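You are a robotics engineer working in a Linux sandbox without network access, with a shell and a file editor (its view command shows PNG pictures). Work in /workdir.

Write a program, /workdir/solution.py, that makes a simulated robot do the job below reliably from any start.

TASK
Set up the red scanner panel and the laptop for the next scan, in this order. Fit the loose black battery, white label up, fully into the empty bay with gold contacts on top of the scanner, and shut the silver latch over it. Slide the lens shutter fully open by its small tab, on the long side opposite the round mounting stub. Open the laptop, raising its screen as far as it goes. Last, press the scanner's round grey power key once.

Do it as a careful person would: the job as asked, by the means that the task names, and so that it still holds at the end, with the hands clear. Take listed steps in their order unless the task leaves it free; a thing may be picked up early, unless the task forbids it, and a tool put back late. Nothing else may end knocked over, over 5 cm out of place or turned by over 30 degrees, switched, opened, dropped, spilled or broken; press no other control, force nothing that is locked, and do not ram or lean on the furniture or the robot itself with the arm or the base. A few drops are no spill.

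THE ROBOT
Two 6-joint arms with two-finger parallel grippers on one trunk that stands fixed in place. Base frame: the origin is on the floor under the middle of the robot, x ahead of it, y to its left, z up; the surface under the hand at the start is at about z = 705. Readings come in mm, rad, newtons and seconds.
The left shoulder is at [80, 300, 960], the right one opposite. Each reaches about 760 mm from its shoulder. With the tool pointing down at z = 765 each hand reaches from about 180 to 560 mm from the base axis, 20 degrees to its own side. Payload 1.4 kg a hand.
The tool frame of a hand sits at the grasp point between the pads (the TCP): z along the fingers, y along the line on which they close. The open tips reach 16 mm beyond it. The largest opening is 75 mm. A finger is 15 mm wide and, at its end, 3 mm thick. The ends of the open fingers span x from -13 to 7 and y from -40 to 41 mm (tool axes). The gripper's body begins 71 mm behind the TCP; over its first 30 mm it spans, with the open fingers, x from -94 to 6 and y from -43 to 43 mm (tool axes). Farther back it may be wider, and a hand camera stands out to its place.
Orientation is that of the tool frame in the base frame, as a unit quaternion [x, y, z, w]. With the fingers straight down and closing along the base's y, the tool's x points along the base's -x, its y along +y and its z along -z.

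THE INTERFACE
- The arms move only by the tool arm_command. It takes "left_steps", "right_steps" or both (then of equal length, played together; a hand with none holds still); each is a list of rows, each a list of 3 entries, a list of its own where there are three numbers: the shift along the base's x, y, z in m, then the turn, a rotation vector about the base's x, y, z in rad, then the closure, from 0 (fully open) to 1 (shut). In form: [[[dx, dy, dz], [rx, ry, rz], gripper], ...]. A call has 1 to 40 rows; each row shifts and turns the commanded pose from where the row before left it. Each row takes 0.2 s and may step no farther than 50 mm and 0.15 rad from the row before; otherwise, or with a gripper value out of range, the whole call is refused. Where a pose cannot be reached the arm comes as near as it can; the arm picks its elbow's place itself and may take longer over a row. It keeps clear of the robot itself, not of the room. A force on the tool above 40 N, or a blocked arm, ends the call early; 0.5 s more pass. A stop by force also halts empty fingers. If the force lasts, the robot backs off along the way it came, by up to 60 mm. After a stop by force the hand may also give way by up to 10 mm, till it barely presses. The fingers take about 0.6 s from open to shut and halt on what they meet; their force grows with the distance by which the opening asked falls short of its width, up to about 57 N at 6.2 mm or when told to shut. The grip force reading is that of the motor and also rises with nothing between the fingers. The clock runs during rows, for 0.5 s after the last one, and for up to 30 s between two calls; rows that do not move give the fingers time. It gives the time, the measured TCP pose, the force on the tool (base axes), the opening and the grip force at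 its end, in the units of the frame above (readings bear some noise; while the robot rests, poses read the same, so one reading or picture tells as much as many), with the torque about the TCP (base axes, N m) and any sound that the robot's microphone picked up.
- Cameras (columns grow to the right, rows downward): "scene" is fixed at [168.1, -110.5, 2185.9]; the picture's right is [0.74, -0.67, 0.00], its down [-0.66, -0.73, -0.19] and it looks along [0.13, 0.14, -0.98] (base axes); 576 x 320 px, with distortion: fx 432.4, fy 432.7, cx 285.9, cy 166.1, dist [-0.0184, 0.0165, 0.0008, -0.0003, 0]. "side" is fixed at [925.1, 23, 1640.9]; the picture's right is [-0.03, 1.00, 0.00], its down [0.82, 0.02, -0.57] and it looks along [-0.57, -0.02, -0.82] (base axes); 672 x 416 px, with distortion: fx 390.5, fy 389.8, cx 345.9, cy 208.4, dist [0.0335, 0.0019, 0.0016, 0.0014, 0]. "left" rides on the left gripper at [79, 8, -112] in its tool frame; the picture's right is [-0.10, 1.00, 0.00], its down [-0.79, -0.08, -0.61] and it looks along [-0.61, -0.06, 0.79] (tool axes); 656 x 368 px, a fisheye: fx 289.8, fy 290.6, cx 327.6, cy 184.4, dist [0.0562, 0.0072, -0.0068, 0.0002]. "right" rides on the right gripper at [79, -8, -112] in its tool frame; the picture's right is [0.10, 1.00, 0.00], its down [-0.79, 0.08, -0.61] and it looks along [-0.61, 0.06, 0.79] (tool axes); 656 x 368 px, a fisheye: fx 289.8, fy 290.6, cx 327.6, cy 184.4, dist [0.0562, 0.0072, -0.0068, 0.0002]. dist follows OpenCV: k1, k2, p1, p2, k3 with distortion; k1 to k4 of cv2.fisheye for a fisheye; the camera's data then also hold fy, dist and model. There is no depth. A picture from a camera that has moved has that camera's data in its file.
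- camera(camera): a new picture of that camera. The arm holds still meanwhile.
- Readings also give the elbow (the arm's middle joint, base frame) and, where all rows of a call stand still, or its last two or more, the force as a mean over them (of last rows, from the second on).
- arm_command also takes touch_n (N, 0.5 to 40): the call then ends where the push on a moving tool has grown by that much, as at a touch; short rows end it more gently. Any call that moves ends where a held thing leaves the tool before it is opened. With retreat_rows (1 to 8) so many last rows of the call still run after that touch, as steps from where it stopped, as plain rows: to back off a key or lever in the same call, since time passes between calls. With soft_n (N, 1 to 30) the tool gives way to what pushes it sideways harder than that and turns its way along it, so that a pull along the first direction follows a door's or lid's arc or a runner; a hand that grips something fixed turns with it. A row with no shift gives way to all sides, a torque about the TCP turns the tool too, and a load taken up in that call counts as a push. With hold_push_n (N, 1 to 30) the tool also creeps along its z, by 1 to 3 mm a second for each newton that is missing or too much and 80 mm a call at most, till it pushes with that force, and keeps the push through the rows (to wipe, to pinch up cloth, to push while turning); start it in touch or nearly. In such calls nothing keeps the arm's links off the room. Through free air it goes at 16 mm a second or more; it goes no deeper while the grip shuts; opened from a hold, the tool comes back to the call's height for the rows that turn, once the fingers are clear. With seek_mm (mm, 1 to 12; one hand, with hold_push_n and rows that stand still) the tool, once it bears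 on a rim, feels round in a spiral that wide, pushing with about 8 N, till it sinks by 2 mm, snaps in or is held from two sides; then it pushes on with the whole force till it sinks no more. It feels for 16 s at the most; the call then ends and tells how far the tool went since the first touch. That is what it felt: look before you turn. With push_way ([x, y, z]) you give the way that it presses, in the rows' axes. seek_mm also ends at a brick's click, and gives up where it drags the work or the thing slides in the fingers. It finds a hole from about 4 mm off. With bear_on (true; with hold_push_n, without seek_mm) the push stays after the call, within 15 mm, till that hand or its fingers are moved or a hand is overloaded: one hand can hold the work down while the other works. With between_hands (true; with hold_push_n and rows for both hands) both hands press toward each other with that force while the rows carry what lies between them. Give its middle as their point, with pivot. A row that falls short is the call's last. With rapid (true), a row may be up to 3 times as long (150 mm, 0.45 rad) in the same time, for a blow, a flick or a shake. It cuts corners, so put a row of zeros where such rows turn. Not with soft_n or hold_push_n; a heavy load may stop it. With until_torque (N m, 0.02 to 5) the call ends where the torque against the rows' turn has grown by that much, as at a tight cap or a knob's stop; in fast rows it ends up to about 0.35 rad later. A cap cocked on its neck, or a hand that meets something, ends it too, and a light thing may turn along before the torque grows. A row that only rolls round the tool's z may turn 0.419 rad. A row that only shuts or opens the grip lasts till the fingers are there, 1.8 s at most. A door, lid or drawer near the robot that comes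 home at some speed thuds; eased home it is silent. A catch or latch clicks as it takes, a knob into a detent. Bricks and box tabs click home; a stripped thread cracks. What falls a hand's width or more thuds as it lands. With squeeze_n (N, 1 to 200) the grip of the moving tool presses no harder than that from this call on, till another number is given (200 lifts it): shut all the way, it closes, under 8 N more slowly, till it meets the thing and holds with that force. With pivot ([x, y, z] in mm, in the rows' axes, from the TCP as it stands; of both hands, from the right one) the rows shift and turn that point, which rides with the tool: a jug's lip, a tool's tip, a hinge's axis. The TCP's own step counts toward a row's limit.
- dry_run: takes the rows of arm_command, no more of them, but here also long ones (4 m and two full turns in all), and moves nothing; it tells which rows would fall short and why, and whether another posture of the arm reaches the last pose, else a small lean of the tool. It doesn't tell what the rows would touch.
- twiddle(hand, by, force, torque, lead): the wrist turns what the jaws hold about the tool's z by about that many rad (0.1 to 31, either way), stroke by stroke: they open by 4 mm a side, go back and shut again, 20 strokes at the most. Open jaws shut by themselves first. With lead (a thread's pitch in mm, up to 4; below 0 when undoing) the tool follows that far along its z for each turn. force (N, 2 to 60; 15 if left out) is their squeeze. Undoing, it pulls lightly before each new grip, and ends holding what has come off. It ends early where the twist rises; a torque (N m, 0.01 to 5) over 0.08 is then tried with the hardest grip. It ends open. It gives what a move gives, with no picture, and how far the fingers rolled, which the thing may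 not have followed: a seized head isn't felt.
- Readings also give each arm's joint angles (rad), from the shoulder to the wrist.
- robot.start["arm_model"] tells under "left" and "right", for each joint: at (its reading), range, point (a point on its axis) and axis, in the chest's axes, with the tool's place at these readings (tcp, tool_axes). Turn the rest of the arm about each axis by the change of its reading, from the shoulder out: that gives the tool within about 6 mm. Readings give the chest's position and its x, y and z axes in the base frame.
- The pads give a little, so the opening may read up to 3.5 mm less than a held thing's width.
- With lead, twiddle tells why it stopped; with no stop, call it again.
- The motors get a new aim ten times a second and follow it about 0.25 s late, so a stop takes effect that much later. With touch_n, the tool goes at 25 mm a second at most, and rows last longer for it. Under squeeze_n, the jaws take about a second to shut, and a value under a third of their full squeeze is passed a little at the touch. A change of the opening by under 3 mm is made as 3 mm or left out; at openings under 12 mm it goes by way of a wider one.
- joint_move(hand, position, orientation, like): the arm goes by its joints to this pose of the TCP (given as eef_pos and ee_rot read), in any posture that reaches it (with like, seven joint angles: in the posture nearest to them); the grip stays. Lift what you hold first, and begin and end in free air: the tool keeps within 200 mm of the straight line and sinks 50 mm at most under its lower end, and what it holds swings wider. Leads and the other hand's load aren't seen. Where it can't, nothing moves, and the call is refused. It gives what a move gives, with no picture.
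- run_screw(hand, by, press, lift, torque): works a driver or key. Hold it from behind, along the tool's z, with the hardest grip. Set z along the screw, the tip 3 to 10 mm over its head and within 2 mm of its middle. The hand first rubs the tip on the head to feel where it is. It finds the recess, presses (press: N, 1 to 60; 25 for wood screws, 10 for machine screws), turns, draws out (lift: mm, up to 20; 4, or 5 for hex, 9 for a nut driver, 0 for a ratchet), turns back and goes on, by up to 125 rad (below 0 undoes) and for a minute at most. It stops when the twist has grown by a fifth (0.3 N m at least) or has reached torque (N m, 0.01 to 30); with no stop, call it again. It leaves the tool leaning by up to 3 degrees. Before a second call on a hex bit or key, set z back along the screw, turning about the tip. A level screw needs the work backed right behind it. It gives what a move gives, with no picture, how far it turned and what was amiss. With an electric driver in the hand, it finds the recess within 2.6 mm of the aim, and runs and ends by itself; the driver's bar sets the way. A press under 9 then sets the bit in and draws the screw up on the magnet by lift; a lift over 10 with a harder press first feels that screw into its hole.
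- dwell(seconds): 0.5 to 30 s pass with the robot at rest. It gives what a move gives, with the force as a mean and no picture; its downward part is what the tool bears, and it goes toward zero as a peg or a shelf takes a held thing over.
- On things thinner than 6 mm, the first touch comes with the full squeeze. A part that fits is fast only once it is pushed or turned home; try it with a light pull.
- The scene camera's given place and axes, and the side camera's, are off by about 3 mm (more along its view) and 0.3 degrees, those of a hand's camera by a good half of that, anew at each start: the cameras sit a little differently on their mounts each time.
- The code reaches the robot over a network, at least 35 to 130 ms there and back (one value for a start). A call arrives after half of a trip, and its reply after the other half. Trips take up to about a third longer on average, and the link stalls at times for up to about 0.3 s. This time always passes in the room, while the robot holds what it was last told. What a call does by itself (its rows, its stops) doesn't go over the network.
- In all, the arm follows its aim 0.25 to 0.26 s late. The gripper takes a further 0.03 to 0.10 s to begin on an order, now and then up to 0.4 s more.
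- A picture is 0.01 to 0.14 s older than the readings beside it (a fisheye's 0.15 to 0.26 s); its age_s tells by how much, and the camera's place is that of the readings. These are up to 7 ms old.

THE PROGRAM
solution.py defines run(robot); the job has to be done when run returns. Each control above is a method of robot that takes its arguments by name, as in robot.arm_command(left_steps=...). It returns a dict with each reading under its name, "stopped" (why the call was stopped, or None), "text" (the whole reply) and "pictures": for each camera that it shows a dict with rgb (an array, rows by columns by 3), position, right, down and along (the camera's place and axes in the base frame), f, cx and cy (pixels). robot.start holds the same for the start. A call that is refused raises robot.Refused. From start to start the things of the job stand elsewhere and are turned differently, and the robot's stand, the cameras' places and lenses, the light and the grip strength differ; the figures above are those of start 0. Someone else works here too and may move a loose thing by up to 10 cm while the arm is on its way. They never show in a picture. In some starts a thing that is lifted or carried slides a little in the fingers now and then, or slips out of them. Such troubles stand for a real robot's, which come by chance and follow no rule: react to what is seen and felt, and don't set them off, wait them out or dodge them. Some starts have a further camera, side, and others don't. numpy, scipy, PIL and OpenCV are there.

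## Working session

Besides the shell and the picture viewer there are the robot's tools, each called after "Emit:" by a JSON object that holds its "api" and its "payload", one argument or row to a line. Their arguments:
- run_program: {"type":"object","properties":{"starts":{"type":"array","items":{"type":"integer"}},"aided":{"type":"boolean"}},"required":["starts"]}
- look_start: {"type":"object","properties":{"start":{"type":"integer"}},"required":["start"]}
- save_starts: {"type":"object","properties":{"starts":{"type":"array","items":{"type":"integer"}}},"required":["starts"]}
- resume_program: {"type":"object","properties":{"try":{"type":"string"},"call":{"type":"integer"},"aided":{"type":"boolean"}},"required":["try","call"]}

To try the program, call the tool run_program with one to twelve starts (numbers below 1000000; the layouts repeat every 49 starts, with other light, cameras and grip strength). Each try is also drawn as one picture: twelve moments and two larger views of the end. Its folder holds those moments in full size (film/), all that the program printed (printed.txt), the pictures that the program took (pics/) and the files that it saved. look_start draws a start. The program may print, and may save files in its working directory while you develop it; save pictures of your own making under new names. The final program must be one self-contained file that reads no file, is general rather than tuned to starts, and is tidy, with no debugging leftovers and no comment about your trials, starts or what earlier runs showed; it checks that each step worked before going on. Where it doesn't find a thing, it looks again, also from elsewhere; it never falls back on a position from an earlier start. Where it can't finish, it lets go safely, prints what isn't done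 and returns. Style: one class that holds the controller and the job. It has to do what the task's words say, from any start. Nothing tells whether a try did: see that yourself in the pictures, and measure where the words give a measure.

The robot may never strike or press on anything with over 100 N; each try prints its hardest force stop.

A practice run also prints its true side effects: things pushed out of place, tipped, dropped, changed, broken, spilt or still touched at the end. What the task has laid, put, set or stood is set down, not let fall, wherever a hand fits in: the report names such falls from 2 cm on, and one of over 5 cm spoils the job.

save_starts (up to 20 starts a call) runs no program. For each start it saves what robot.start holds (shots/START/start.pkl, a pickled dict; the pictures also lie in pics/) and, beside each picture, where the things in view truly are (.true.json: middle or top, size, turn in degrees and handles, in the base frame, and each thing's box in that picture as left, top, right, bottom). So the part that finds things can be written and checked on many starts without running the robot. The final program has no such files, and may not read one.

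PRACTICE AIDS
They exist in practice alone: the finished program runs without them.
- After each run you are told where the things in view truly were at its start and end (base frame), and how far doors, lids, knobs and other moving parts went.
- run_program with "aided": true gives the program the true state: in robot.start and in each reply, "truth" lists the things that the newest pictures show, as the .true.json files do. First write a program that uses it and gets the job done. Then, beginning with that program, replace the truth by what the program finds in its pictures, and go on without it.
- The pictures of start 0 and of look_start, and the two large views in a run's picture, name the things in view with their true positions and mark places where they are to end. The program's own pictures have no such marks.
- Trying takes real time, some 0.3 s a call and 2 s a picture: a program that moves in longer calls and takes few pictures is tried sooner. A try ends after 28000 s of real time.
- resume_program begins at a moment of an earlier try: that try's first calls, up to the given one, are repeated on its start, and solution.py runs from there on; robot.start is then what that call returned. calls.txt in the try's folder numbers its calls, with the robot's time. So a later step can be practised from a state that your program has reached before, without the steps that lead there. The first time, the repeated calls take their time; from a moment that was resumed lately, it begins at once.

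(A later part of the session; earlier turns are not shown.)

```bash
cd /workdir; cat src/75_laptop.py src/80_drag.py src/90_job.py; cat tools/build.sh; cat exp/all.py; cat tools/lg
```

```text
    # ------------------------------------------------------------------------- laptop

    def see_laptop(self):
        """Measures the laptop from where a hand camera sees the whole screen; tries other views if it does not."""
        eye, known = None, (self.state.copy(), self.spread.copy(), dict(self.anchor))
        for angle in (self.value('lid'), self.value('lid'), 25 * DEG, 75 * DEG):
            self.assume('lid', angle, 3 * DEG)
            lid = self.frame('lid')
            way = -lid[:3, 2] - self.frame('laptop')[:3, 1]
            way[2] = max(way[2], 0)
            view = self.inspect(carry(lid, EDGES['screen']['point'][::4] - 2 * UP), way, (380, 460, 540), shun=eye)
            eye = self.camera_frame(view)[:3, 3]
            if self.see_fixed('laptop') and self.scan(view, 'lid', np.arange(12, 136, 6) * DEG, 3 * DEG, 'screen'):
                return
            self.state, self.spread, self.anchor = known[0].copy(), known[1].copy(), dict(known[2])
        raise RuntimeError('the laptop is not to be seen')

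    def lid_strokes(self, angles):
        """Ways to push the lid through the angles: poses in the laptop's frame, and scores by hand, way and angle."""
        laptop, lids = self.frame('laptop'), HINGE @ turn('x', -angles)
        turns = turn('z', -heading(laptop)) @ leaning((50, 65, 75, 85, 95), 30)
        turns = turns[turns[:, 1, 2] > 0.35]
        spots = np.column_stack(grid(np.linspace(-186, 186, 7), (-242, -210, -170, -135, -110, -88), [-3.5]))
        poses = np.concatenate([touching(carry(lids, spot), lids[:, :3, 2], turns) for spot in spots])
        slant = angle_between(poses[..., :3, 2], lids[:, :3, 2])
        force = lid_moment(angles) / np.repeat(-spots[:, 1], len(turns))[:, None]
        scores = np.full((len(SIDE),) + force.shape, -np.inf)
        for side, hand in enumerate(SIDE):
            rows = np.arange(len(poses))
            for k, way in enumerate(lid_ways(angles) @ laptop[:3, :3].T):
                rows = rows[(slant[rows, k] < 78 * DEG) & (force[rows, k] < 12)]
                paths = laptop @ at(np.outer((0, -25) if k == 0 else [0], lids[k, :3, 2])) @ poses[rows, k, None]
                scores[side, rows, k] = self.rate(hand, paths, 0, ('lid',), {'lid': laptop @ lids[k]}, 2,
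                                                  force[rows, k, None, None] * way) - 6 * slant[rows, k] - force[rows, k]
                rows = rows[np.isfinite(scores[side, rows, k])]
        return poses, np.minimum.accumulate(scores, -1)

    def lid_within_reach(self):
        """Whether both the next and the last stretch of the lid's way can be pushed."""
        now, end = self.value('lid'), LID_STOP + 3 * DEG
        return all(np.isfinite(self.lid_strokes(np.linspace(*stretch, 2))[1][..., -1].max())
                   for stretch in ((end, max(now, 115 * DEG)), (now, min(now + 15 * DEG, end))))

    def reach_lid(self):
        """Brings the lid within reach by sliding the laptop, or the scanner if that has been slid into the way."""
        if 'scanner' in self.home and not self.lid_within_reach():
            with self.supposing('scanner', self.home['scanner']):
                in_the_way = self.lid_within_reach()
            if in_the_way:
                self.bring_within_reach('scanner', self.plan_key, self.lid_within_reach)
        self.bring_within_reach('laptop', self.lid_within_reach)

    def raise_lid(self):
        """Pushes the lid from inside as far as one stroke can; True if that stroke was aimed beyond the stop."""
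        now, end = self.value('lid'), LID_STOP + 3 * DEG
        angles = np.linspace(now, end, int(abs(end - now) / (5 * DEG)) + 2)
        poses, scores = self.lid_strokes(angles)
        scores += 40 * angles + 10 * (angles == end) + [[[3 * self.is_out(hand)]] for hand in SIDE]
        scores[..., 0] = -np.inf
        if not np.isfinite(scores.max()):
            raise RuntimeError('the lid is out of reach')
        side, index, last = np.unravel_index(scores.argmax(), scores.shape)
        hand, path, angles = list(SIDE)[side], poses[index, :last + 1], angles[:last + 1]
        self.note('stroke %s %s %s' % (hand, np.round(angles[[0, -1]] / DEG), self.rel(HINGE @ turn('x', -angles[0]), path[0] @ TIP)), None)
        hover = at(-25 * turn('x', -now)[:3, 2]) @ path[0]
        self.calibrate(hand)
        self.travel(hand, self.frame('laptop') @ hover, 0)
        laptop, first = self.frame('laptop'), (inverse(HINGE) @ path[0] @ TIP)[1:3, 3]
        self.settle(hand, laptop @ hover, 4, 2)
        load = lid_moment(now) / norm(first)
        self.push(hand, laptop @ path, lid_ways(angles) @ laptop[:3, :3].T, load + 5, 1.2 * load)
        tip = self.tool(hand) @ TIP
        self.relax(hand)
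        self.doubt('laptop', [6, 6, 0, 0, 0, 0.03])
        self.see_fixed('laptop')
        tip = (inverse(self.frame('laptop') @ HINGE) @ tip)[1:3, 3]
        self.assume('lid', now + np.arctan2(*tip) - np.arctan2(*first), 3 * DEG)
        self.note('lid by tip %.1f' % (self.value('lid') / DEG), None)
        self.move(hand, at(-30 * self.frame('lid')[:3, 2]) @ self.tool(hand))
        return angles[-1] == end

    def open_laptop(self):
        """Raises the lid, stroke by stroke, till it is seen at its stop."""
        pushed_home = False
        for _ in range(9):
            self.see_laptop()
            self.note('lid %.1f laptop %s' % (self.value('lid') / DEG, self.rel(np.eye(4), self.frame('laptop') @ shift(-30.3, -137.65))), None)
            if self.value('lid') > LID_STOP - (3 if pushed_home else 1) * DEG:
                self.put_back('laptop')
                return True
            self.reach_lid()
            pushed_home = self.raise_lid()
        return False

    # ------------------------------------------------- sliding the scanner or the laptop

    def pinches(self, name):
        """Where a hand can take hold of a thing, in its frame: (point, directions, tool poses, opening, parts).

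        The shutter's tab is moved only in ways that keep it against its stop, unless its turn has come.
        """
        if name == 'laptop':
            swivel, flip = grid(np.arange(-45, 46, 15) * DEG, (0, np.pi))
            turns = turn('z', swivel) @ turn('x', -np.pi / 2) @ turn('z', flip)
            edges = HINGE @ turn('x', -self.value('lid')) @ shift(np.array([-180, -120, 0, 120, 180]), -254, 2.5)
            return [(edge[:3, 3], range(-135, -44, 15), edge @ turns, 50, ('lid',))
                    for edge in edges if self.value('lid') < 45 * DEG]
        pitch, flip = grid(np.arange(20, 61, 10) * DEG, (0, np.pi))
        turns = turn('y', pitch) @ turn('z', flip) @ DOWN
        stub, tab = np.array([-105, 0, 36]), np.array([126, 11 + self.value('shutter'), 40])
        is_next, is_open = self.value('latch') > LATCH_SHUT / 2, self.value('shutter') > SHUTTER_TRAVEL / 2
        ways = range(30, 151, 15) if is_open else range(-60, 21 if is_next else -19, 10)
        return [(stub, range(132, 229, 12), at(stub) @ turn('z', np.pi) @ turns, OPEN, ('stub',)),
                (tab, ways, touching(tab, -EAST[None], turns)[:, 0], 32, ('tab', 'scanner'))]

    def walls(self, name):
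        """Where the shut tips can push a thing, well away from its corners; as in pinches.

        A low lid is in the way of the hand. The shutter's plate, which would slide, covers its side but for one end.
        """
        any_way = (-14, 0, 14)
        if name == 'laptop' and self.value('lid') < 60 * DEG:
            return []
        if name == 'laptop':
            spots = [((x, -284, 20), 90, any_way) for x in range(-120, 121, 60)] + [((-204, -245, 20), 0, any_way)]
            spots += [((172 * end, -284, 20), 90, np.add(any_way, 14 * end)) for end in (-1, 1)]
            spots += [((204, y, 20), 180, any_way) for y in (-235, -140, -45)]
        else:
            spots = [((123, -136 if self.value('shutter') > SHUTTER_TRAVEL / 2 else 134, 42), 180, any_way)]
            spots += [((-68, y, 40), 0, any_way) for y in (-120, -65, 65, 120)] + [((-121, 0, 38), 0, range(-21, 22, 7))]
            spots += [((x, 160 * end, 40), -90 * end, any_way) for x in (-20, 25, 75) for end in (-1, 1)]
        turns, holds = leaning((20, 35, 50, 65), 30), []
        for point, inward, slants in spots:
            way = turn('z', inward * DEG)[None, :3, 0]
            poses = touching(np.array(point), way, turns[turns[:, :3, 2] @ way[0] > 0.25])[:, 0]
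            holds.append((np.array(point), np.add(inward, slants), poses, 0, ('scanner', 'strip', 'stub', 'base')))
        return holds

    def strokes(self, name, holds, worst):
        """The free strokes that leave a thing less far out of place than worst, the best first."""
        here, strokes = self.frame(name), []
        home = self.home.get(name, here)
        for hold in holds:
            for direction in np.array(hold[1]) * DEG:
                path, force = slid(name, hold[0], direction, 26)
                gaps, away = self.room_around(name, here @ path), displacement(name, home, here @ path)
                free = (np.minimum.accumulate(gaps) > min(gaps[0], 15) - 2) & (away < worst) & (np.abs(heading(path)) < 41 * DEG)
                prices = away + 0.5 * self.useless.count(tuple(hold[0]))
                prices += overhang(home, here @ path) / 25 * (name == 'scanner')
                strokes += [(prices[k], path[:k + 1], direction, force, hold) for k in range(2, len(path)) if free[k]]
        return [stroke[1:] for stroke in sorted(strokes, key=lambda stroke: stroke[0])]

    def plan_drag(self, name, holds, plans=(), worst=np.inf, spare=3):
        """The best stroke that a hand can make, such that the plans can be made from spare steps before its end."""
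        here, frames, hopeless = self.frame(name), self.frames(), set()
        vain = np.empty((0, 1, 4, 4))
        for path, direction, force, (point, _, poses, opening, touch) in self.strokes(name, holds, worst):
            ends = here @ path[[max(-1 - spare, -len(path)), -1]]
            if (*point, direction) in hopeless or (displacement(name, vain, ends) < 0.1).any():
                continue
            way, marks = turn('z', direction)[:3, 0], path[[0, 0, 0, len(path) // 2, -1]]
            hover = poses @ shift(z=-45) if opening else at(40 * UP - 20 * way) @ poses
            paths = here @ marks @ np.stack([hover, poses if opening else at(-20 * way) @ poses] + [poses] * 3, 1)
            moved = {rider: here @ marks @ inverse(here) @ frames[rider] for rider in self.riders(name)}
            load = force * (way + 0.4 * UP * (opening > 0 and here[0, :3] @ way < 0))
            hand, index = self.best_path(paths, 0, opening, touch=touch, moved=moved, margin=2,
                                         loads=(here @ marks)[:, :3, :3] @ load)
            if hand is None:
                hopeless.add((*point, direction))
                continue
            for end in ends:
                with self.supposing(name, end):
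                    possible = all(plan() for plan in reversed(plans))
                if not possible:
                    vain = np.vstack([vain, [[end]]])
                    break
            else:
                return hand, point, hover[index], poses[index], opening, path, load
        return None

    def drag(self, name, hand, point, hover, pose, opening, path, load):
        """Takes hold of a thing, or sets the shut tips against it, slides it along the path, and finds it again."""
        self.note('drag %s %s hold %s load %s to %s' % (name, hand, self.rel(np.eye(4), pose), np.round(load, 1), self.rel(FOOTING[name][0], path[-1] @ FOOTING[name][0])), None)
        self.calibrate(hand)
        self.travel(hand, self.frame(name) @ hover, opening)
        if name == 'scanner':
            self.check_scanner(hand)
        else:
            self.correct(self.look(hand), 'screen', share=0.8, least=30)
        here, way = self.frame(name), unit(load)
        self.home.setdefault(name, here)
        self.settle(hand, here @ hover, 3, 1)
        self.settle(hand, here @ at(-15 * way * (not opening)) @ pose, 2, 3)
        if opening:
            self.grip(hand, 0)
        if not opening or self.width(hand) > 3:
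            tools = here @ path @ (inverse(here) @ self.tool(hand) if opening else pose)
            self.push(hand, tools, (here @ path)[:, :3, :3] @ way, 30, 0.8 * norm(load), level=not opening)
            self.relax(hand)
            self.place(name, here @ path[norm((tools - self.tool(hand))[:, :3, 3]).argmin()], [12, 12, 1, 0, 0, 0.1])
        if opening:
            self.grip(hand, opening)
        back = self.tool(hand) @ inverse(pose) @ hover
        self.move(hand, back if opening else at(-20 * self.frame(name)[:3, :3] @ way) @ self.tool(hand), back)
        if name == 'scanner':
            self.find_scanner_again(hand)
            if point[0] > 100:
                self.see_shutter()
        else:
            self.doubt('lid', 4 * DEG)
            self.see_laptop()
        if displacement(name, here, self.frame(name)) < 0.15:
            self.useless.append(tuple(point))
        self.note('dragged %s; from home %s' % (self.rel(here @ FOOTING[name][0], self.frame(name) @ FOOTING[name][0]), self.rel(self.home[name] @ FOOTING[name][0], self.frame(name) @ FOOTING[name][0])), None)

    def find_scanner_again(self, hand):
        """Finds the scanner after a slide, by the fixed cameras and then from near by."""
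        self.see_fixed('scanner')
        self.doubt('scanner', NUDGED)
        self.calibrated.discard(hand)
        self.calibrate(hand)

    def bring_within_reach(self, name, *plans):
        """Slides a thing, as little as is needed, till all the plans can be made, or at least the last ones.

        If it can be helped, the scanner is not slid into the way to a lid that is still to be raised.
        """
        for _ in range(3):
            if all(plan() for plan in plans):
                return
            guard = name == 'scanner' and self.value('lid') < 90 * DEG and self.lid_within_reach()
            wishes, stroke = (self.lid_within_reach,) * guard + plans, None
            while not stroke and not all(plan() for plan in wishes):
                choices = [(self.pinches(name), wishes, np.inf, spare) for spare in (3, 2, 1)]
                choices += [(self.walls(name), wishes, self.away(name) + 1.5)]
                stroke = next(filter(None, (self.plan_drag(name, *choice) for choice in choices)), None)
                wishes = wishes[1:]
            if not stroke:
                break
            self.drag(name, *stroke)
        if not plans[-1]():
            raise RuntimeError(f'the {name} is out of reach')

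    def away(self, name):
        return displacement(name, self.home[name], self.frame(name)) if name in self.home else 0.0

    def put_back(self, name):
        """Slides a thing that has been moved back to where it stood; True once it is near there."""
        for _ in range(8):
            away = self.away(name)
            stroke = away > 0.66 and self.plan_drag(name, self.walls(name) + self.pinches(name), worst=away - 0.12)
            if not stroke:
                break
            self.drag(name, *stroke)
            if 'open the shutter' in self.done and self.value('shutter') < SHUTTER_TRAVEL - 2.1:
                self.open_shutter()
        return away < 0.95

    # ---------------------------------------------------------------------------- job

    def recover(self):
        """Lets go of all, the battery on the table or the scanner, takes the hands away and looks again."""
        for hand in filter(self.is_out, SIDE):
            self.relax(hand)
            if self.holder == hand:
                self.put_aside(hand)
            elif self.closure[hand] == 1 and self.width(hand) > 3:
                self.grip(hand, min(self.width(hand) + 20, OPEN))
            self.park(hand)
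        for name in filter(self.anchor.__contains__, ('scanner', 'laptop')):
            self.see_fixed(name)

    def attempt(self, step):
        """Does a step, and begins it anew after a mishap; True once it is seen to be done."""
        for _ in range(3):
            try:
                return step()
            except (RuntimeError, self.robot.Refused) as mishap:
                print('Mishap:', mishap)
            try:
                self.recover()
            except (RuntimeError, self.robot.Refused) as mishap:
                print('Mishap:', mishap)
        return False

    def do_job(self):
        steps = {'find the scanner and the laptop': self.survey,
                 'fit the battery': self.fit_battery,
                 'shut the latch': self.shut_latch,
                 'open the shutter': self.open_shutter,
                 'open the laptop': self.open_laptop,
                 'press the power key': self.press_power_key}
        for name, step in steps.items():
            if not self.attempt(step):
                break
            self.done.append(name)
            self.note('DONE ' + name, None)
        left = list(steps)[len(self.done):]
        left += [f'slide the {name} back to its place' for name in list(self.home)
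                 if not self.attempt(lambda: self.put_back(name))]
        for hand in SIDE:
            self.attempt(lambda: self.park(hand))
        print('Not done: ' + ', '.join(left) if left else 'All is done.')


def run(robot):
    ScanSetup(robot).do_job()
#!/bin/bash
# build.sh [experiment]: concatenates src/*.py (and the debug class plus an experiment) into solution.py
cd /workdir; cat src/*.py | grep -v '^ *self\.note(' > tools/sol.py
if [ -n "$1" ]; then cat src/*.py tools/dbg.py $1 > solution.py; else cp tools/sol.py solution.py; fi
python3 -m py_compile solution.py
def run(robot): guarded(robot, job)
def job(j):
    j.do_job()
    for c in j.fixed_cameras: j.look(c)
#!/bin/bash
# short log of runs: lg 019_start3 ...
for r in "$@"; do /workdir/tools/pr $r 400 | grep -v "^push\|  see .*True$\|in bay\|^key\|^       laptop\|detect scene .* True\|HEARD\|^DONE find\|scan lid True\|^lid by\|^set down" | sed 's/stopped in row [0-9]* ([a-z]* hand): //; s/the force on the tool passed its limit at/F/; s/ (the readings.*//; s/; the commanded.*//; s/\.\([] ]\)/\1/g; s/  */ /g; s/hold \(\[ *[^ ]* [^ ]*\)[^]]*\]/\1]/; s/battery at.*//' | cut -c1-${W:-130} | awk '{if ($0 ~ /^(DONE|latch|shutter|pick|display| !!| see| detect| scan)/) printf "%s; ", $0; else printf "\n%s; ", $0} END {print ""}'; done
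```

```bash
cd /workdir; tools/build.sh exp/all.py; wc -l solution.py; cat tools/dbg.py | head -80
```

```text
2004 solution.py


import pickle, time
np.set_printoptions(suppress=True)
class Dbg(ScanSetup):
    def __init__(s, robot):
        s.views = []; s.T = []; s.t0 = time.time()
        if 'scene' not in robot.start['pictures']: robot.start['pictures']['scene'] = None
        s.truth = {}
        class Tap:
            def __getattr__(_, k): return getattr(robot, k)
            def camera(_, **kw):
                r = robot.camera(**kw)
                s.truth.update({t['name']: t for t in r.get('truth') or []}); return r
        super().__init__(Tap())
    def look(s, camera):
        v = super().look(camera)
        s.views.append(dict(pic={k: x for k, x in v.items() if k not in ('planes', 'free')}, **s.snapshot()))
        return v
    def snapshot(s):
        d = {k: x for k, x in s.__dict__.items() if k not in ('robot', 'views', 'T', 't0')}
        d['readings'] = {k: x for k, x in s.readings.items() if k not in ('pictures', 'truth', 'arm_model')}
        return pickle.loads(pickle.dumps(d))
    def correct(s, view, *names, **kw):
        m = s.match(view, *names); ok = super().correct(view, *names, **kw)
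        print('  see', len(s.views) - 1, view['name'], names, '%.2f' % m[0], m[1], ok)
        return ok
    def play(s, hand, *a, **kw):
        ok = super().play(hand, *a, **kw)
        s.T.append((hand, s.readings['t'], s.aim[hand].copy(), s.read[hand].copy(), s.readings[hand + '_ft_force'], s.readings[hand + '_ft_torque'], s.width(hand)))
        extra = [l for l in s.readings['text'].split('\n') if l.split(':')[0] not in s.readings and l.strip()]
        if extra or not ok: print('  !!', hand, s.readings['t'], s.readings['stopped'], ' | '.join(extra)[:300])
        return ok
    def take_readings(s, r):
        if r.get('heard'): print('  HEARD', r['t'], r['heard'])
        super().take_readings(r)
    def show(s, hand, pose=None, tag=''):
        r = s.readings; o = '%s %s t%.0f' % (tag, hand[0], r['t'])
        if pose is not None: o += ' err %s %s' % (np.round((s.tool(hand) - pose)[:3, 3], 1), np.round(rotation_between(pose, s.tool(hand)) / DEG, 1))
        print(o, 'F', r[hand + '_ft_force'], 'w', r[hand + '_width'], r[hand + '_finger_force'])
    def rel(s, a, b):
        D = inverse(a) @ b
        return np.round(np.r_[D[:3, 3], Rotation.from_matrix(D[:3, :3]).as_rotvec() / DEG], 1)
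    def dump(s):
        s.views.append(dict(pic=None, **s.snapshot())); pickle.dump(s.views, open('views.pkl', 'wb')); pickle.dump(s.T, open('calls.pkl', 'wb'))
    def note(s, tag, see=True, hand=None, pose=None):
        if see is None: return print(tag, 't%.0f' % s.readings['t'])
        if hand: return s.show(hand, pose, tag)
        if see: s.see_held(s.holder); s.show(s.holder)
        print(tag, 'in bay', s.rel(s.frame('scanner') @ BAY, s.frame('battery')))
    def pick(s, hand, index):
        grasp = GRASPS[index]; print('pick', hand, 'pitch %.0f' % (np.arcsin(-grasp[2, 0]) / DEG), grasp[:3, 3].round(0), 'battery at', s.rel(np.eye(4), s.frame('battery'))); return super().pick(hand, index)
    def set_down(s, hand, pose):
        print('set down at', s.rel(s.frame('scanner'), pose)); return super().set_down(hand, pose)
    def scan(s, view, name, *a):
        ok = super().scan(view, name, *a); m = s.match(view, *a[2:]); T = s.truth
        print('  scan', name, ok, '%.2f %d' % m[:2], 'value %.1f' % (s.value(name) / (1 if name == 'shutter' else DEG)))
        if name == 'lid': print('       laptop', s.rel(np.eye(4), s.frame('laptop') @ shift(-30.3, -137.65))[[0, 1, 5]], *(('TRUE', T['laptop lid']['now'], T['laptop']['centre'][:2], T['laptop']['yaw'], T['laptop']['tilt']) if 'laptop lid' in T else ()))
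        return ok
    def detect(s, view, name, *a, **kw):
        ok = super().detect(view, name, *a, **kw)
        if name != 'label' or not ok: print('  detect', view['name'], name, ok)
        return ok
def guarded(robot, job):
    j = Dbg(robot)
    try: job(j)
    except Exception:
        import traceback, sys; traceback.print_exc(file=sys.stdout)
    j.dump(); print('\n' * 2500)
def resumed(robot, run, t, job):
    """goes on from the state kept with the last picture at robot time t"""
    V = pickle.load(open(f'/workdir/runs/{run}/views.pkl', 'rb'))
    d = [d for d in V if abs(d['readings']['t'] - t) < 0.06][0]
    robot.start['pictures'] = {'scene': None}
    j = Dbg(robot); truth = j.truth
    j.__dict__.update({k: x for k, x in d.items() if k != 'pic'}); j.truth = truth
    try: job(j)
    except Exception:
        import traceback, sys; traceback.print_exc(file=sys.stdout)
    j.dump(); print('\n' * 2500)
```

Emit:
{"api": "run_program", "payload": {
  "starts": [255,283,269,248,285,293,257,265,262]
}}

```text
start 255: the program ran to its end; ended at 393 s after 256 calls; force stops 0; side effects: none; picture: runs/042_start255/film.png
truly, at the start (base frame, mm): red scanner panel middle [375.0, 6.0, 755.0], turned 0.0 degrees; battery latch middle [363.0, 59.0, 811.0], turned to 90.0 degrees (shut 0.0, open 90.0); lens shutter middle [500.0, -7.0, 742.0], slid to 0.0 (shut 0.0, open 34.0); laptop lid middle [737.0, 140.0, 815.0], turned to 30.0 degrees (shut 0.0, open 110.0); scanner power key middle [335.0, -116.0, 775.0], slid to -0.0 (shut 0.0, open 2.0); battery pack middle [300.0, 200.0, 720.0], turned -90.0 degrees; scanner scan key middle [335.0, -76.0, 775.0], slid to -0.0 (shut 0.0, open 2.0); laptop space key middle [698.0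, 196.0, 738.0], slid to -0.0 (shut 0.0, open 2.0); laptop middle [714.0, 168.0, 725.0], turned -87.0 degrees; laptop cord middle [616.0, 431.0, 540.0]; laptop enter key middle [742.0, 60.0, 738.0], slid to -0.0 (shut 0.0, open 2.0)
truly, at the end (base frame, mm): red scanner panel middle [375.0, 6.0, 755.0], turned 0.0 degrees; battery latch middle [330.0, 91.0, 811.0], turned to 0.0 degrees (shut 0.0, open 90.0); lens shutter middle [500.0, 26.0, 742.0], slid to 34.0 (shut 0.0, open 34.0); laptop lid middle [947.0, 190.0, 848.0], turned to 130.0 degrees (shut 0.0, open 110.0); scanner power key middle [335.0, -116.0, 775.0], slid to -0.0 (shut 0.0, open 2.0)
truly, parts that move: battery latch turns from 0 (shut) to 90 (open) degrees: 90 at the start, -0 to 90 on the way, 0 at the end; lens shutter slides from 0 (shut) to 34 (open) mm: 0 at the start, 0 to 34 on the way, 34 at the end; laptop lid turns from 0 (shut) to 110 (open) degrees: 30 at the start, 29.4 to 130 on the way, 130 at the end; scanner power key slides from 0 (shut) to 2 (open) mm: -0 at the start, -0 to 1.5 on the way, -0 at the end; scanner scan key slides from 0 (shut) to 2 (open) mm: -0 at the start, -0 to -0 on the way, -0 at the end; laptop space key slides from 0 (shut) to 2 (open) mm: -0 at the start, -0 to -0 on the way, -0 at the end; laptop enter key slides from 0 (shut) to 2 (open) mm: -0 at the start, -0 to -0 on the way, -0 at the end; laptop power key slides from 0 (shut) to 2 (open) mm: -0 at the start, -0 to -0 on the way, -0 at the end

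start 283: the program ran to its end; ended at 351 s after 226 calls; force stops 2, the hardest at 40 N; side effects: none; picture: runs/042_start283/film.png
truly, at the start (base frame, mm): red scanner panel middle [373.0, -55.0, 755.0], turned -12.0 degrees; battery latch middle [372.0, -1.0, 811.0], turned to 90.0 degrees (shut 0.0, open 90.0); lens shutter middle [493.0, -94.0, 742.0], slid to 0.0 (shut 0.0, open 34.0); laptop lid middle [737.0, 140.0, 815.0], turned to 30.0 degrees (shut 0.0, open 110.0); scanner power key middle [309.0, -166.0, 775.0], slid to -0.0 (shut 0.0, open 2.0); battery pack middle [300.0, 200.0, 720.0], turned -90.0 degrees; scanner scan key middle [317.0, -127.0, 775.0], slid to -0.0 (shut 0.0, open 2.0); laptop space key middle [698.0, 196.0, 738.0], slid to -0.0 (shut 0.0, open 2.0); laptop middle [714.0, 168.0, 725.0], turned -87.0 degrees; laptop escape key middle [788.0, 316.0, 738.0], slid to -0.0 (shut 0.0, open 2.0); laptop cord middle [616.0, 431.0, 540.0]; laptop enter key middle [742.0, 60.0, 738.0], slid to -0.0 (shut 0.0, open 2.0)
truly, at the end (base frame, mm): red scanner panel middle [373.0, -55.0, 755.0], turned -12.0 degrees; battery latch middle [347.0, 38.0, 811.0], turned to 0.0 degrees (shut 0.0, open 90.0); lens shutter middle [500.0, -61.0, 742.0], slid to 34.0 (shut 0.0, open 34.0); laptop lid middle [936.0, 160.0, 848.0], turned to 130.0 degrees (shut 0.0, open 110.0); scanner power key middle [309.0, -166.0, 775.0], slid to -0.0 (shut 0.0, open 2.0)
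truly, parts that move: battery latch turns from 0 (shut) to 90 (open) degrees: 90 at the start, -0 to 90 on the way, 0 at the end; lens shutter slides from 0 (shut) to 34 (open) mm: 0 at the start, 0 to 34 on the way, 34 at the end; laptop lid turns from 0 (shut) to 110 (open) degrees: 30 at the start, 30 to 130 on the way, 130 at the end; scanner power key slides from 0 (shut) to 2 (open) mm: -0 at the start, -0 to 1.5 on the way, -0 at the end; scanner scan key slides from 0 (shut) to 2 (open) mm: -0 at the start, -0 to -0 on the way, -0 at the end; laptop space key slides from 0 (shut) to 2 (open) mm: -0 at the start, -0 to -0 on the way, -0 at the end; laptop escape key slides from 0 (shut) to 2 (open) mm: -0 at the start, -0 to -0 on the way, -0 at the end; laptop enter key slides from 0 (shut) to 2 (open) mm: -0 at the start, -0 to -0 on the way, -0 at the end

start 269: the program ran to its end; ended at 292 s after 236 calls; force stops 0; side effects: none; picture: runs/042_start269/film.png
truly, at the start (base frame, mm): red scanner panel middle [481.0, 19.0, 755.0], turned 121.0 degrees; battery latch middle [442.0, -19.0, 811.0], turned to 90.0 degrees (shut 0.0, open 90.0); lens shutter middle [427.0, 133.0, 742.0], slid to 0.0 (shut 0.0, open 34.0); laptop lid middle [563.0, 549.0, 815.0], turned to 30.0 degrees (shut 0.0, open 110.0); scanner power key middle [605.0, 49.0, 775.0], slid to -0.0 (shut 0.0, open 2.0); battery pack middle [212.0, 283.0, 720.0], turned -45.0 degrees; laptop space key middle [497.0, 561.0, 738.0], slid to -0.0 (shut 0.0, open 2.0); laptop middle [527.0, 553.0, 725.0], turned -42.0 degrees; laptop enter key middle [624.0, 496.0, 738.0], slid to -0.0 (shut 0.0, open 2.0); scanner scan key middle [571.0, 28.0, 775.0],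 slid to -0.0 (shut 0.0, open 2.0); laptop escape key middle [475.0, 710.0, 738.0], slid to -0.0 (shut 0.0, open 2.0)
truly, at the end (base frame, mm): red scanner panel middle [481.0, 19.0, 755.0], turned 122.0 degrees; battery latch middle [432.0, -64.0, 811.0], turned to 0.0 degrees (shut 0.0, open 90.0); lens shutter middle [398.0, 115.0, 742.0], slid to 34.0 (shut 0.0, open 34.0); laptop lid middle [702.0, 701.0, 848.0], turned to 129.8 degrees (shut 0.0, open 110.0); scanner power key middle [606.0, 49.0, 775.0], slid to -0.0 (shut 0.0, open 2.0); laptop space key middle [497.0, 562.0, 738.0], slid to -0.0 (shut 0.0, open 2.0)
truly, parts that move: battery latch turns from 0 (shut) to 90 (open) degrees: 90 at the start, -0 to 90 on the way, 0 at the end; lens shutter slides from 0 (shut) to 34 (open) mm: 0 at the start, 0 to 34 on the way, 34 at the end; laptop lid turns from 0 (shut) to 110 (open) degrees: 30 at the start, 30 to 130 on the way, 129.8 at the end; scanner power key slides from 0 (shut) to 2 (open) mm: -0 at the start, -0 to 1.5 on the way, -0 at the end; laptop space key slides from 0 (shut) to 2 (open) mm: -0 at the start, -0 to -0 on the way, -0 at the end; laptop enter key slides from 0 (shut) to 2 (open) mm: -0 at the start, -0 to -0 on the way, -0 at the end; scanner scan key slides from 0 (shut) to 2 (open) mm: -0 at the start, -0 to -0 on the way, -0 at the end; laptop escape key slides from 0 (shut) to 2 (open) mm: -0 at the start, -0 to -0 on the way, -0 at the end

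start 248: the program ran to its end; ended at 220 s after 163 calls; force stops 0; side effects: none; picture: runs/042_start248/film.png
truly, at the start (base frame, mm): red scanner panel middle [323.0, -22.0, 755.0], turned 147.0 degrees; battery latch middle [304.0, -73.0, 811.0], turned to 90.0 degrees (shut 0.0, open 90.0); lens shutter middle [224.0, 57.0, 742.0], slid to 0.0 (shut 0.0, open 34.0); laptop lid middle [761.0, -210.0, 815.0], turned to 30.0 degrees (shut 0.0, open 110.0); scanner power key middle [422.0, 59.0, 775.0], slid to -0.0 (shut 0.0, open 2.0); battery pack middle [495.0, 141.0, 720.0], turned -135.0 degrees; scanner scan key middle [400.0, 25.0, 775.0], slid to -0.0 (shut 0.0, open 2.0); laptop enter key middle [709.0, -270.0, 738.0], slid to -0.0 (shut 0.0, open 2.0); laptop middle [765.0, -173.0, 725.0], turned -132.0 degrees; laptop space key middle [773.0, -143.0, 738.0], slid to -0.0 (shut 0.0, open 2.0)
truly, at the end (base frame, mm): red scanner panel middle [323.0, -22.0, 755.0], turned 147.0 degrees; battery latch middle [314.0, -118.0, 811.0], turned to 0.0 degrees (shut 0.0, open 90.0); lens shutter middle [206.0, 28.0, 742.0], slid to 34.0 (shut 0.0, open 34.0); laptop lid middle [914.0, -348.0, 848.0], turned to 130.0 degrees (shut 0.0, open 110.0); scanner power key middle [422.0, 59.0, 775.0], slid to -0.0 (shut 0.0, open 2.0); battery pack middle [303.0, -135.0, 789.0], turned 147.0 degrees
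truly, parts that move: battery latch turns from 0 (shut) to 90 (open) degrees: 90 at the start, -0 to 90 on the way, 0 at the end; lens shutter slides from 0 (shut) to 34 (open) mm: 0 at the start, 0 to 34 on the way, 34 at the end; laptop lid turns from 0 (shut) to 110 (open) degrees: 30 at the start, 30 to 130 on the way, 130 at the end; scanner power key slides from 0 (shut) to 2 (open) mm: -0 at the start, -0 to 1.5 on the way, -0 at the end; scanner scan key slides from 0 (shut) to 2 (open) mm: -0 at the start, -0 to -0 on the way, -0 at the end; laptop enter key slides from 0 (shut) to 2 (open) mm: -0 at the start, -0 to -0 on the way, -0 at the end; laptop space key slides from 0 (shut) to 2 (open) mm: -0 at the start, -0 to -0 on the way, -0 at the end; laptop escape key slides from 0 (shut) to 2 (open) mm: -0 at the start, -0 to -0 on the way, -0 at the end

start 285: the program ran to its end; ended at 382 s after 252 calls; force stops 5, the hardest at 40 N; side effects: none; picture: runs/042_start285/film.png
truly, at the start (base frame, mm): red scanner panel middle [364.0, -96.0, 755.0], turned 29.0 degrees; battery latch middle [328.0, -56.0, 811.0], turned to 90.0 degrees (shut 0.0, open 90.0); lens shutter middle [481.0, -48.0, 742.0], slid to 0.0 (shut 0.0, open 34.0); laptop lid middle [737.0, 140.0, 815.0], turned to 30.0 degrees (shut 0.0, open 110.0); scanner power key middle [388.0, -222.0, 775.0], slid to -0.0 (shut 0.0, open 2.0); scanner scan key middle [368.0, -187.0, 775.0], slid to -0.0 (shut 0.0, open 2.0); battery pack middle [300.0, 200.0, 720.0], turned -90.0 degrees; laptop space key middle [698.0, 196.0, 738.0], slid to -0.0 (shut 0.0, open 2.0); laptop middle [714.0, 168.0, 725.0], turned -87.0 degrees; laptop escape key middle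 [788.0, 316.0, 738.0], slid to -0.0 (shut 0.0, open 2.0); laptop cord middle [616.0, 431.0, 540.0]; laptop enter key middle [742.0, 60.0, 738.0], slid to -0.0 (shut 0.0, open 2.0)
truly, at the end (base frame, mm): red scanner panel middle [364.0, -96.0, 755.0], turned 29.0 degrees; battery latch middle [284.0, -43.0, 811.0], turned to 0.0 degrees (shut 0.0, open 90.0); lens shutter middle [465.0, -18.0, 742.0], slid to 34.0 (shut 0.0, open 34.0); laptop lid middle [932.0, 173.0, 848.0], turned to 130.0 degrees (shut 0.0, open 110.0); scanner power key middle [388.0, -222.0, 775.0], slid to -0.0 (shut 0.0, open 2.0); scanner scan key middle [368.0, -187.0, 775.0], slid to -0.0 (shut 0.0, open 2.0)
truly, parts that move: battery latch turns from 0 (shut) to 90 (open) degrees: 90 at the start, -0 to 90 on the way, 0 at the end; lens shutter slides from 0 (shut) to 34 (open) mm: 0 at the start, 0 to 34 on the way, 34 at the end; laptop lid turns from 0 (shut) to 110 (open) degrees: 30 at the start, 30 to 130 on the way, 130 at the end; scanner power key slides from 0 (shut) to 2 (open) mm: -0 at the start, -0 to 1.5 on the way, -0 at the end; scanner scan key slides from 0 (shut) to 2 (open) mm: -0 at the start, -0 to -0 on the way, -0 at the end; laptop space key slides from 0 (shut) to 2 (open) mm: -0 at the start, -0 to -0 on the way, -0 at the end; laptop escape key slides from 0 (shut) to 2 (open) mm: -0 at the start, -0 to -0 on the way, -0 at the end; laptop enter key slides from 0 (shut) to 2 (open) mm: -0 at the start, -0 to -0 on the way, -0 at the end

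start 293: the program ran to its end; ended at 330 s after 238 calls; force stops 3, the hardest at 40 N; side effects: none; picture: runs/042_start293/film.png
truly, at the start (base frame, mm): red scanner panel middle [311.0, -105.0, 755.0], turned -98.0 degrees; battery latch middle [365.0, -100.0, 811.0], turned to 90.0 degrees (shut 0.0, open 90.0); lens shutter middle [280.0, -227.0, 742.0], slid to 0.0 (shut 0.0, open 34.0); laptop lid middle [737.0, 140.0, 815.0], turned to 30.0 degrees (shut 0.0, open 110.0); scanner power key middle [196.0, -48.0, 775.0], slid to -0.0 (shut 0.0, open 2.0); battery pack middle [300.0, 200.0, 720.0], turned -90.0 degrees; scanner scan key middle [236.0, -54.0, 775.0], slid to -0.0 (shut 0.0, open 2.0); laptop space key middle [698.0, 196.0, 738.0], slid to -0.0 (shut 0.0, open 2.0); laptop middle [714.0, 168.0, 725.0], turned -87.0 degrees; laptop escape key middle [788.0, 316.0, 738.0], slid to -0.0 (shut 0.0, open 2.0); laptop cord middle [616.0, 431.0, 540.0]; laptop enter key middle [742.0, 60.0, 738.0], slid to -0.0 (shut 0.0, open 2.0)
truly, at the end (base frame, mm): red scanner panel middle [311.0, -105.0, 755.0], turned -98.0 degrees; battery latch middle [402.0, -73.0, 811.0], turned to 0.0 degrees (shut 0.0, open 90.0); lens shutter middle [314.0, -232.0, 742.0], slid to 34.0 (shut 0.0, open 34.0); laptop lid middle [940.0, 160.0, 848.0], turned to 130.0 degrees (shut 0.0, open 110.0); scanner power key middle [196.0, -48.0, 775.0], slid to -0.0 (shut 0.0, open 2.0)
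truly, parts that move: battery latch turns from 0 (shut) to 90 (open) degrees: 90 at the start, -0 to 90 on the way, 0 at the end; lens shutter slides from 0 (shut) to 34 (open) mm: 0 at the start, 0 to 34 on the way, 34 at the end; laptop lid turns from 0 (shut) to 110 (open) degrees: 30 at the start, 29.7 to 130 on the way, 130 at the end; scanner power key slides from 0 (shut) to 2 (open) mm: -0 at the start, -0 to 1.5 on the way, -0 at the end; scanner scan key slides from 0 (shut) to 2 (open) mm: -0 at the start, -0 to -0 on the way, -0 at the end; laptop space key slides from 0 (shut) to 2 (open) mm: -0 at the start, -0 to -0 on the way, -0 at the end; laptop escape key slides from 0 (shut) to 2 (open) mm: -0 at the start, -0 to -0 on the way, -0 at the end; laptop enter key slides from 0 (shut) to 2 (open) mm: -0 at the start, -0 to -0 on the way, -0 at the end

start 257: the program ran to its end; ended at 350 s after 233 calls; force stops 0; side effects: none; picture: runs/042_start257/film.png
truly, at the start (base frame, mm): red scanner panel middle [322.0, -55.0, 755.0], turned 28.0 degrees; battery latch middle [286.0, -15.0, 811.0], turned to 90.0 degrees (shut 0.0, open 90.0); lens shutter middle [439.0, -7.0, 742.0], slid to 0.0 (shut 0.0, open 34.0); laptop lid middle [737.0, 190.0, 815.0], turned to 30.0 degrees (shut 0.0, open 110.0); scanner power key middle [345.0, -181.0, 775.0], slid to -0.0 (shut 0.0, open 2.0); battery pack middle [300.0, 250.0, 720.0], turned -90.0 degrees; scanner scan key middle [326.0, -146.0, 775.0], slid to -0.0 (shut 0.0, open 2.0); laptop space key middle [698.0, 246.0, 738.0], slid to -0.0 (shut 0.0, open 2.0); laptop middle [714.0, 218.0, 725.0], turned -87.0 degrees; laptop enter key middle [742.0, 110.0, 738.0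], slid to -0.0 (shut 0.0, open 2.0); laptop escape key middle [788.0, 366.0, 738.0], slid to -0.0 (shut 0.0, open 2.0); laptop cord middle [616.0, 481.0, 540.0]
truly, at the end (base frame, mm): red scanner panel middle [322.0, -55.0, 755.0], turned 28.0 degrees; battery latch middle [242.0, -1.0, 811.0], turned to 0.0 degrees (shut 0.0, open 90.0); lens shutter middle [423.0, 23.0, 742.0], slid to 34.0 (shut 0.0, open 34.0); laptop lid middle [932.0, 210.0, 848.0], turned to 130.0 degrees (shut 0.0, open 110.0); scanner power key middle [345.0, -181.0, 775.0], slid to -0.0 (shut 0.0, open 2.0); scanner scan key middle [326.0, -146.0, 775.0], slid to -0.0 (shut 0.0, open 2.0)
truly, parts that move: battery latch turns from 0 (shut) to 90 (open) degrees: 90 at the start, -0 to 90 on the way, 0 at the end; lens shutter slides from 0 (shut) to 34 (open) mm: 0 at the start, 0 to 34 on the way, 34 at the end; laptop lid turns from 0 (shut) to 110 (open) degrees: 30 at the start, 29.7 to 130 on the way, 130 at the end; scanner power key slides from 0 (shut) to 2 (open) mm: -0 at the start, -0 to 1.5 on the way, -0 at the end; scanner scan key slides from 0 (shut) to 2 (open) mm: -0 at the start, -0 to -0 on the way, -0 at the end; laptop space key slides from 0 (shut) to 2 (open) mm: -0 at the start, -0 to -0 on the way, -0 at the end; laptop enter key slides from 0 (shut) to 2 (open) mm: -0 at the start, -0 to -0 on the way, -0 at the end; laptop escape key slides from 0 (shut) to 2 (open) mm: -0 at the start, -0 to -0 on the way, -0 at the end

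start 265: the program ran to its end; ended at 348 s after 243 calls; force stops 1, the hardest at 40 N; side effects: none; picture: runs/042_start265/film.png
truly, at the start (base frame, mm): red scanner panel middle [371.0, -200.0, 755.0], turned 157.0 degrees; battery latch middle [361.0, -253.0, 811.0], turned to 90.0 degrees (shut 0.0, open 90.0); lens shutter middle [261.0, -138.0, 742.0], slid to 0.0 (shut 0.0, open 34.0); laptop lid middle [737.0, 140.0, 815.0], turned to 30.0 degrees (shut 0.0, open 110.0); scanner power key middle [456.0, -103.0, 775.0], slid to -0.0 (shut 0.0, open 2.0); scanner scan key middle [440.0, -140.0, 775.0], slid to -0.0 (shut 0.0, open 2.0); battery pack middle [300.0, 200.0, 720.0], turned -90.0 degrees; laptop space key middle [698.0, 196.0, 738.0], slid to -0.0 (shut 0.0, open 2.0); laptop middle [714.0, 168.0, 725.0], turned -87.0 degrees; laptop escape key middle [788.0, 316.0, 738.0], slid to -0.0 (shut 0.0, open 2.0); laptop cord middle [616.0, 431.0, 540.0]; laptop plug middle [660.0, 402.0, 550.0], turned 180.0 degrees; laptop enter key middle [742.0, 60.0, 738.0], slid to -0.0 (shut 0.0, open 2.0)
truly, at the end (base frame, mm): red scanner panel middle [371.0, -200.0, 755.0], turned 157.0 degrees; battery latch middle [378.0, -295.0, 811.0], turned to 0.0 degrees (shut 0.0, open 90.0); lens shutter middle [248.0, -169.0, 742.0], slid to 34.0 (shut 0.0, open 34.0); laptop lid middle [940.0, 159.0, 848.0], turned to 130.0 degrees (shut 0.0, open 110.0); scanner power key middle [456.0, -103.0, 775.0], slid to -0.0 (shut 0.0, open 2.0); battery pack middle [370.0, -314.0, 789.0], turned 157.0 degrees
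truly, parts that move: battery latch turns from 0 (shut) to 90 (open) degrees: 90 at the start, 0 to 90 on the way, 0 at the end; lens shutter slides from 0 (shut) to 34 (open) mm: 0 at the start, 0 to 34 on the way, 34 at the end; laptop lid turns from 0 (shut) to 110 (open) degrees: 30 at the start, 29.4 to 130 on the way, 130 at the end; scanner power key slides from 0 (shut) to 2 (open) mm: -0 at the start, -0 to 1.5 on the way, -0 at the end; scanner scan key slides from 0 (shut) to 2 (open) mm: -0 at the start, -0 to -0 on the way, -0 at the end; laptop space key slides from 0 (shut) to 2 (open) mm: -0 at the start, -0 to -0 on the way, -0 at the end; laptop escape key slides from 0 (shut) to 2 (open) mm: -0 at the start, -0 to -0 on the way, -0 at the end; laptop enter key slides from 0 (shut) to 2 (open) mm: -0 at the start, -0 to -0 on the way, -0 at the end

start 262: the program ran to its end; ended at 436 s after 290 calls; force stops 0; side effects: none; picture: runs/042_start262/film.png
truly, at the start (base frame, mm): red scanner panel middle [613.0, -125.0, 755.0], turned 178.0 degrees; battery latch middle [624.0, -178.0, 811.0], turned to 90.0 degrees (shut 0.0, open 90.0); lens shutter middle [488.0, -108.0, 742.0], slid to 0.0 (shut 0.0, open 34.0); laptop lid middle [410.0, 287.0, 815.0], turned to 30.0 degrees (shut 0.0, open 110.0); scanner power key middle [657.0, -4.0, 775.0], slid to -0.0 (shut 0.0, open 2.0); laptop space key middle [354.0, 248.0, 738.0], slid to -0.0 (shut 0.0, open 2.0); laptop middle [382.0, 264.0, 725.0], turned 3.0 degrees; laptop enter key middle [490.0, 292.0, 738.0], slid to -0.0 (shut 0.0, open 2.0); battery pack middle [350.0, -150.0, 720.0], turned 0.0 degrees; laptop power key middle [584.0, 384.0, 738.0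], slid to -0.0 (shut 0.0, open 2.0); keyboard enter key middle [481.0, 575.0, 807.0], slid to -0.0 (shut 0.0, open 2.0); keyboard middle [407.0, 588.0, 798.0], turned 0.0 degrees; computer mouse middle [651.0, 563.0, 802.0], turned 8.0 degrees; scanner scan key middle [656.0, -44.0, 775.0], slid to -0.0 (shut 0.0, open 2.0); monitor middle [461.0, 769.0, 1022.0], turned -10.0 degrees
truly, at the end (base frame, mm): red scanner panel middle [604.0, -110.0, 755.0], turned 174.0 degrees; battery latch middle [639.0, -199.0, 811.0], turned to 0.0 degrees (shut 0.0, open 90.0); lens shutter middle [476.0, -117.0, 742.0], slid to 34.0 (shut 0.0, open 34.0); laptop lid middle [401.0, 492.0, 848.0], turned to 130.0 degrees (shut 0.0, open 110.0); scanner power key middle [656.0, 7.0, 775.0], slid to -0.0 (shut 0.0, open 2.0); keyboard middle [407.0, 588.0, 798.0], turned 0.0 degrees; monitor middle [461.0, 769.0, 1022.0], turned -10.0 degrees; laptop escape key middle [234.0, 338.0, 738.0], slid to -0.0 (shut 0.0, open 2.0); laptop space key middle [354.0, 248.0, 738.0], slid to -0.0 (shut 0.0, open 2.0); laptop middle [381.0, 264.0, 725.0], turned 3.0 degrees; video cord middle [292.0, 816.0, 790.0]
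truly, parts that move: battery latch turns from 0 (shut) to 90 (open) degrees: 90 at the start, -0 to 90 on the way, 0 at the end; lens shutter slides from 0 (shut) to 34 (open) mm: 0 at the start, 0 to 34 on the way, 34 at the end; laptop lid turns from 0 (shut) to 110 (open) degrees: 30 at the start, 30 to 130 on the way, 130 at the end; scanner power key slides from 0 (shut) to 2 (open) mm: -0 at the start, -0 to 1.5 on the way, -0 at the end; laptop space key slides from 0 (shut) to 2 (open) mm: -0 at the start, -0 to -0 on the way, -0 at the end; laptop enter key slides from 0 (shut) to 2 (open) mm: -0 at the start, -0 to -0 on the way, -0 at the end; laptop power key slides from 0 (shut) to 2 (open) mm: -0 at the start, -0 to -0 on the way, -0 at the end; keyboard enter key slides from 0 (shut) to 2 (open) mm: -0 at the start, -0 to -0 on the way, -0 at the end
```

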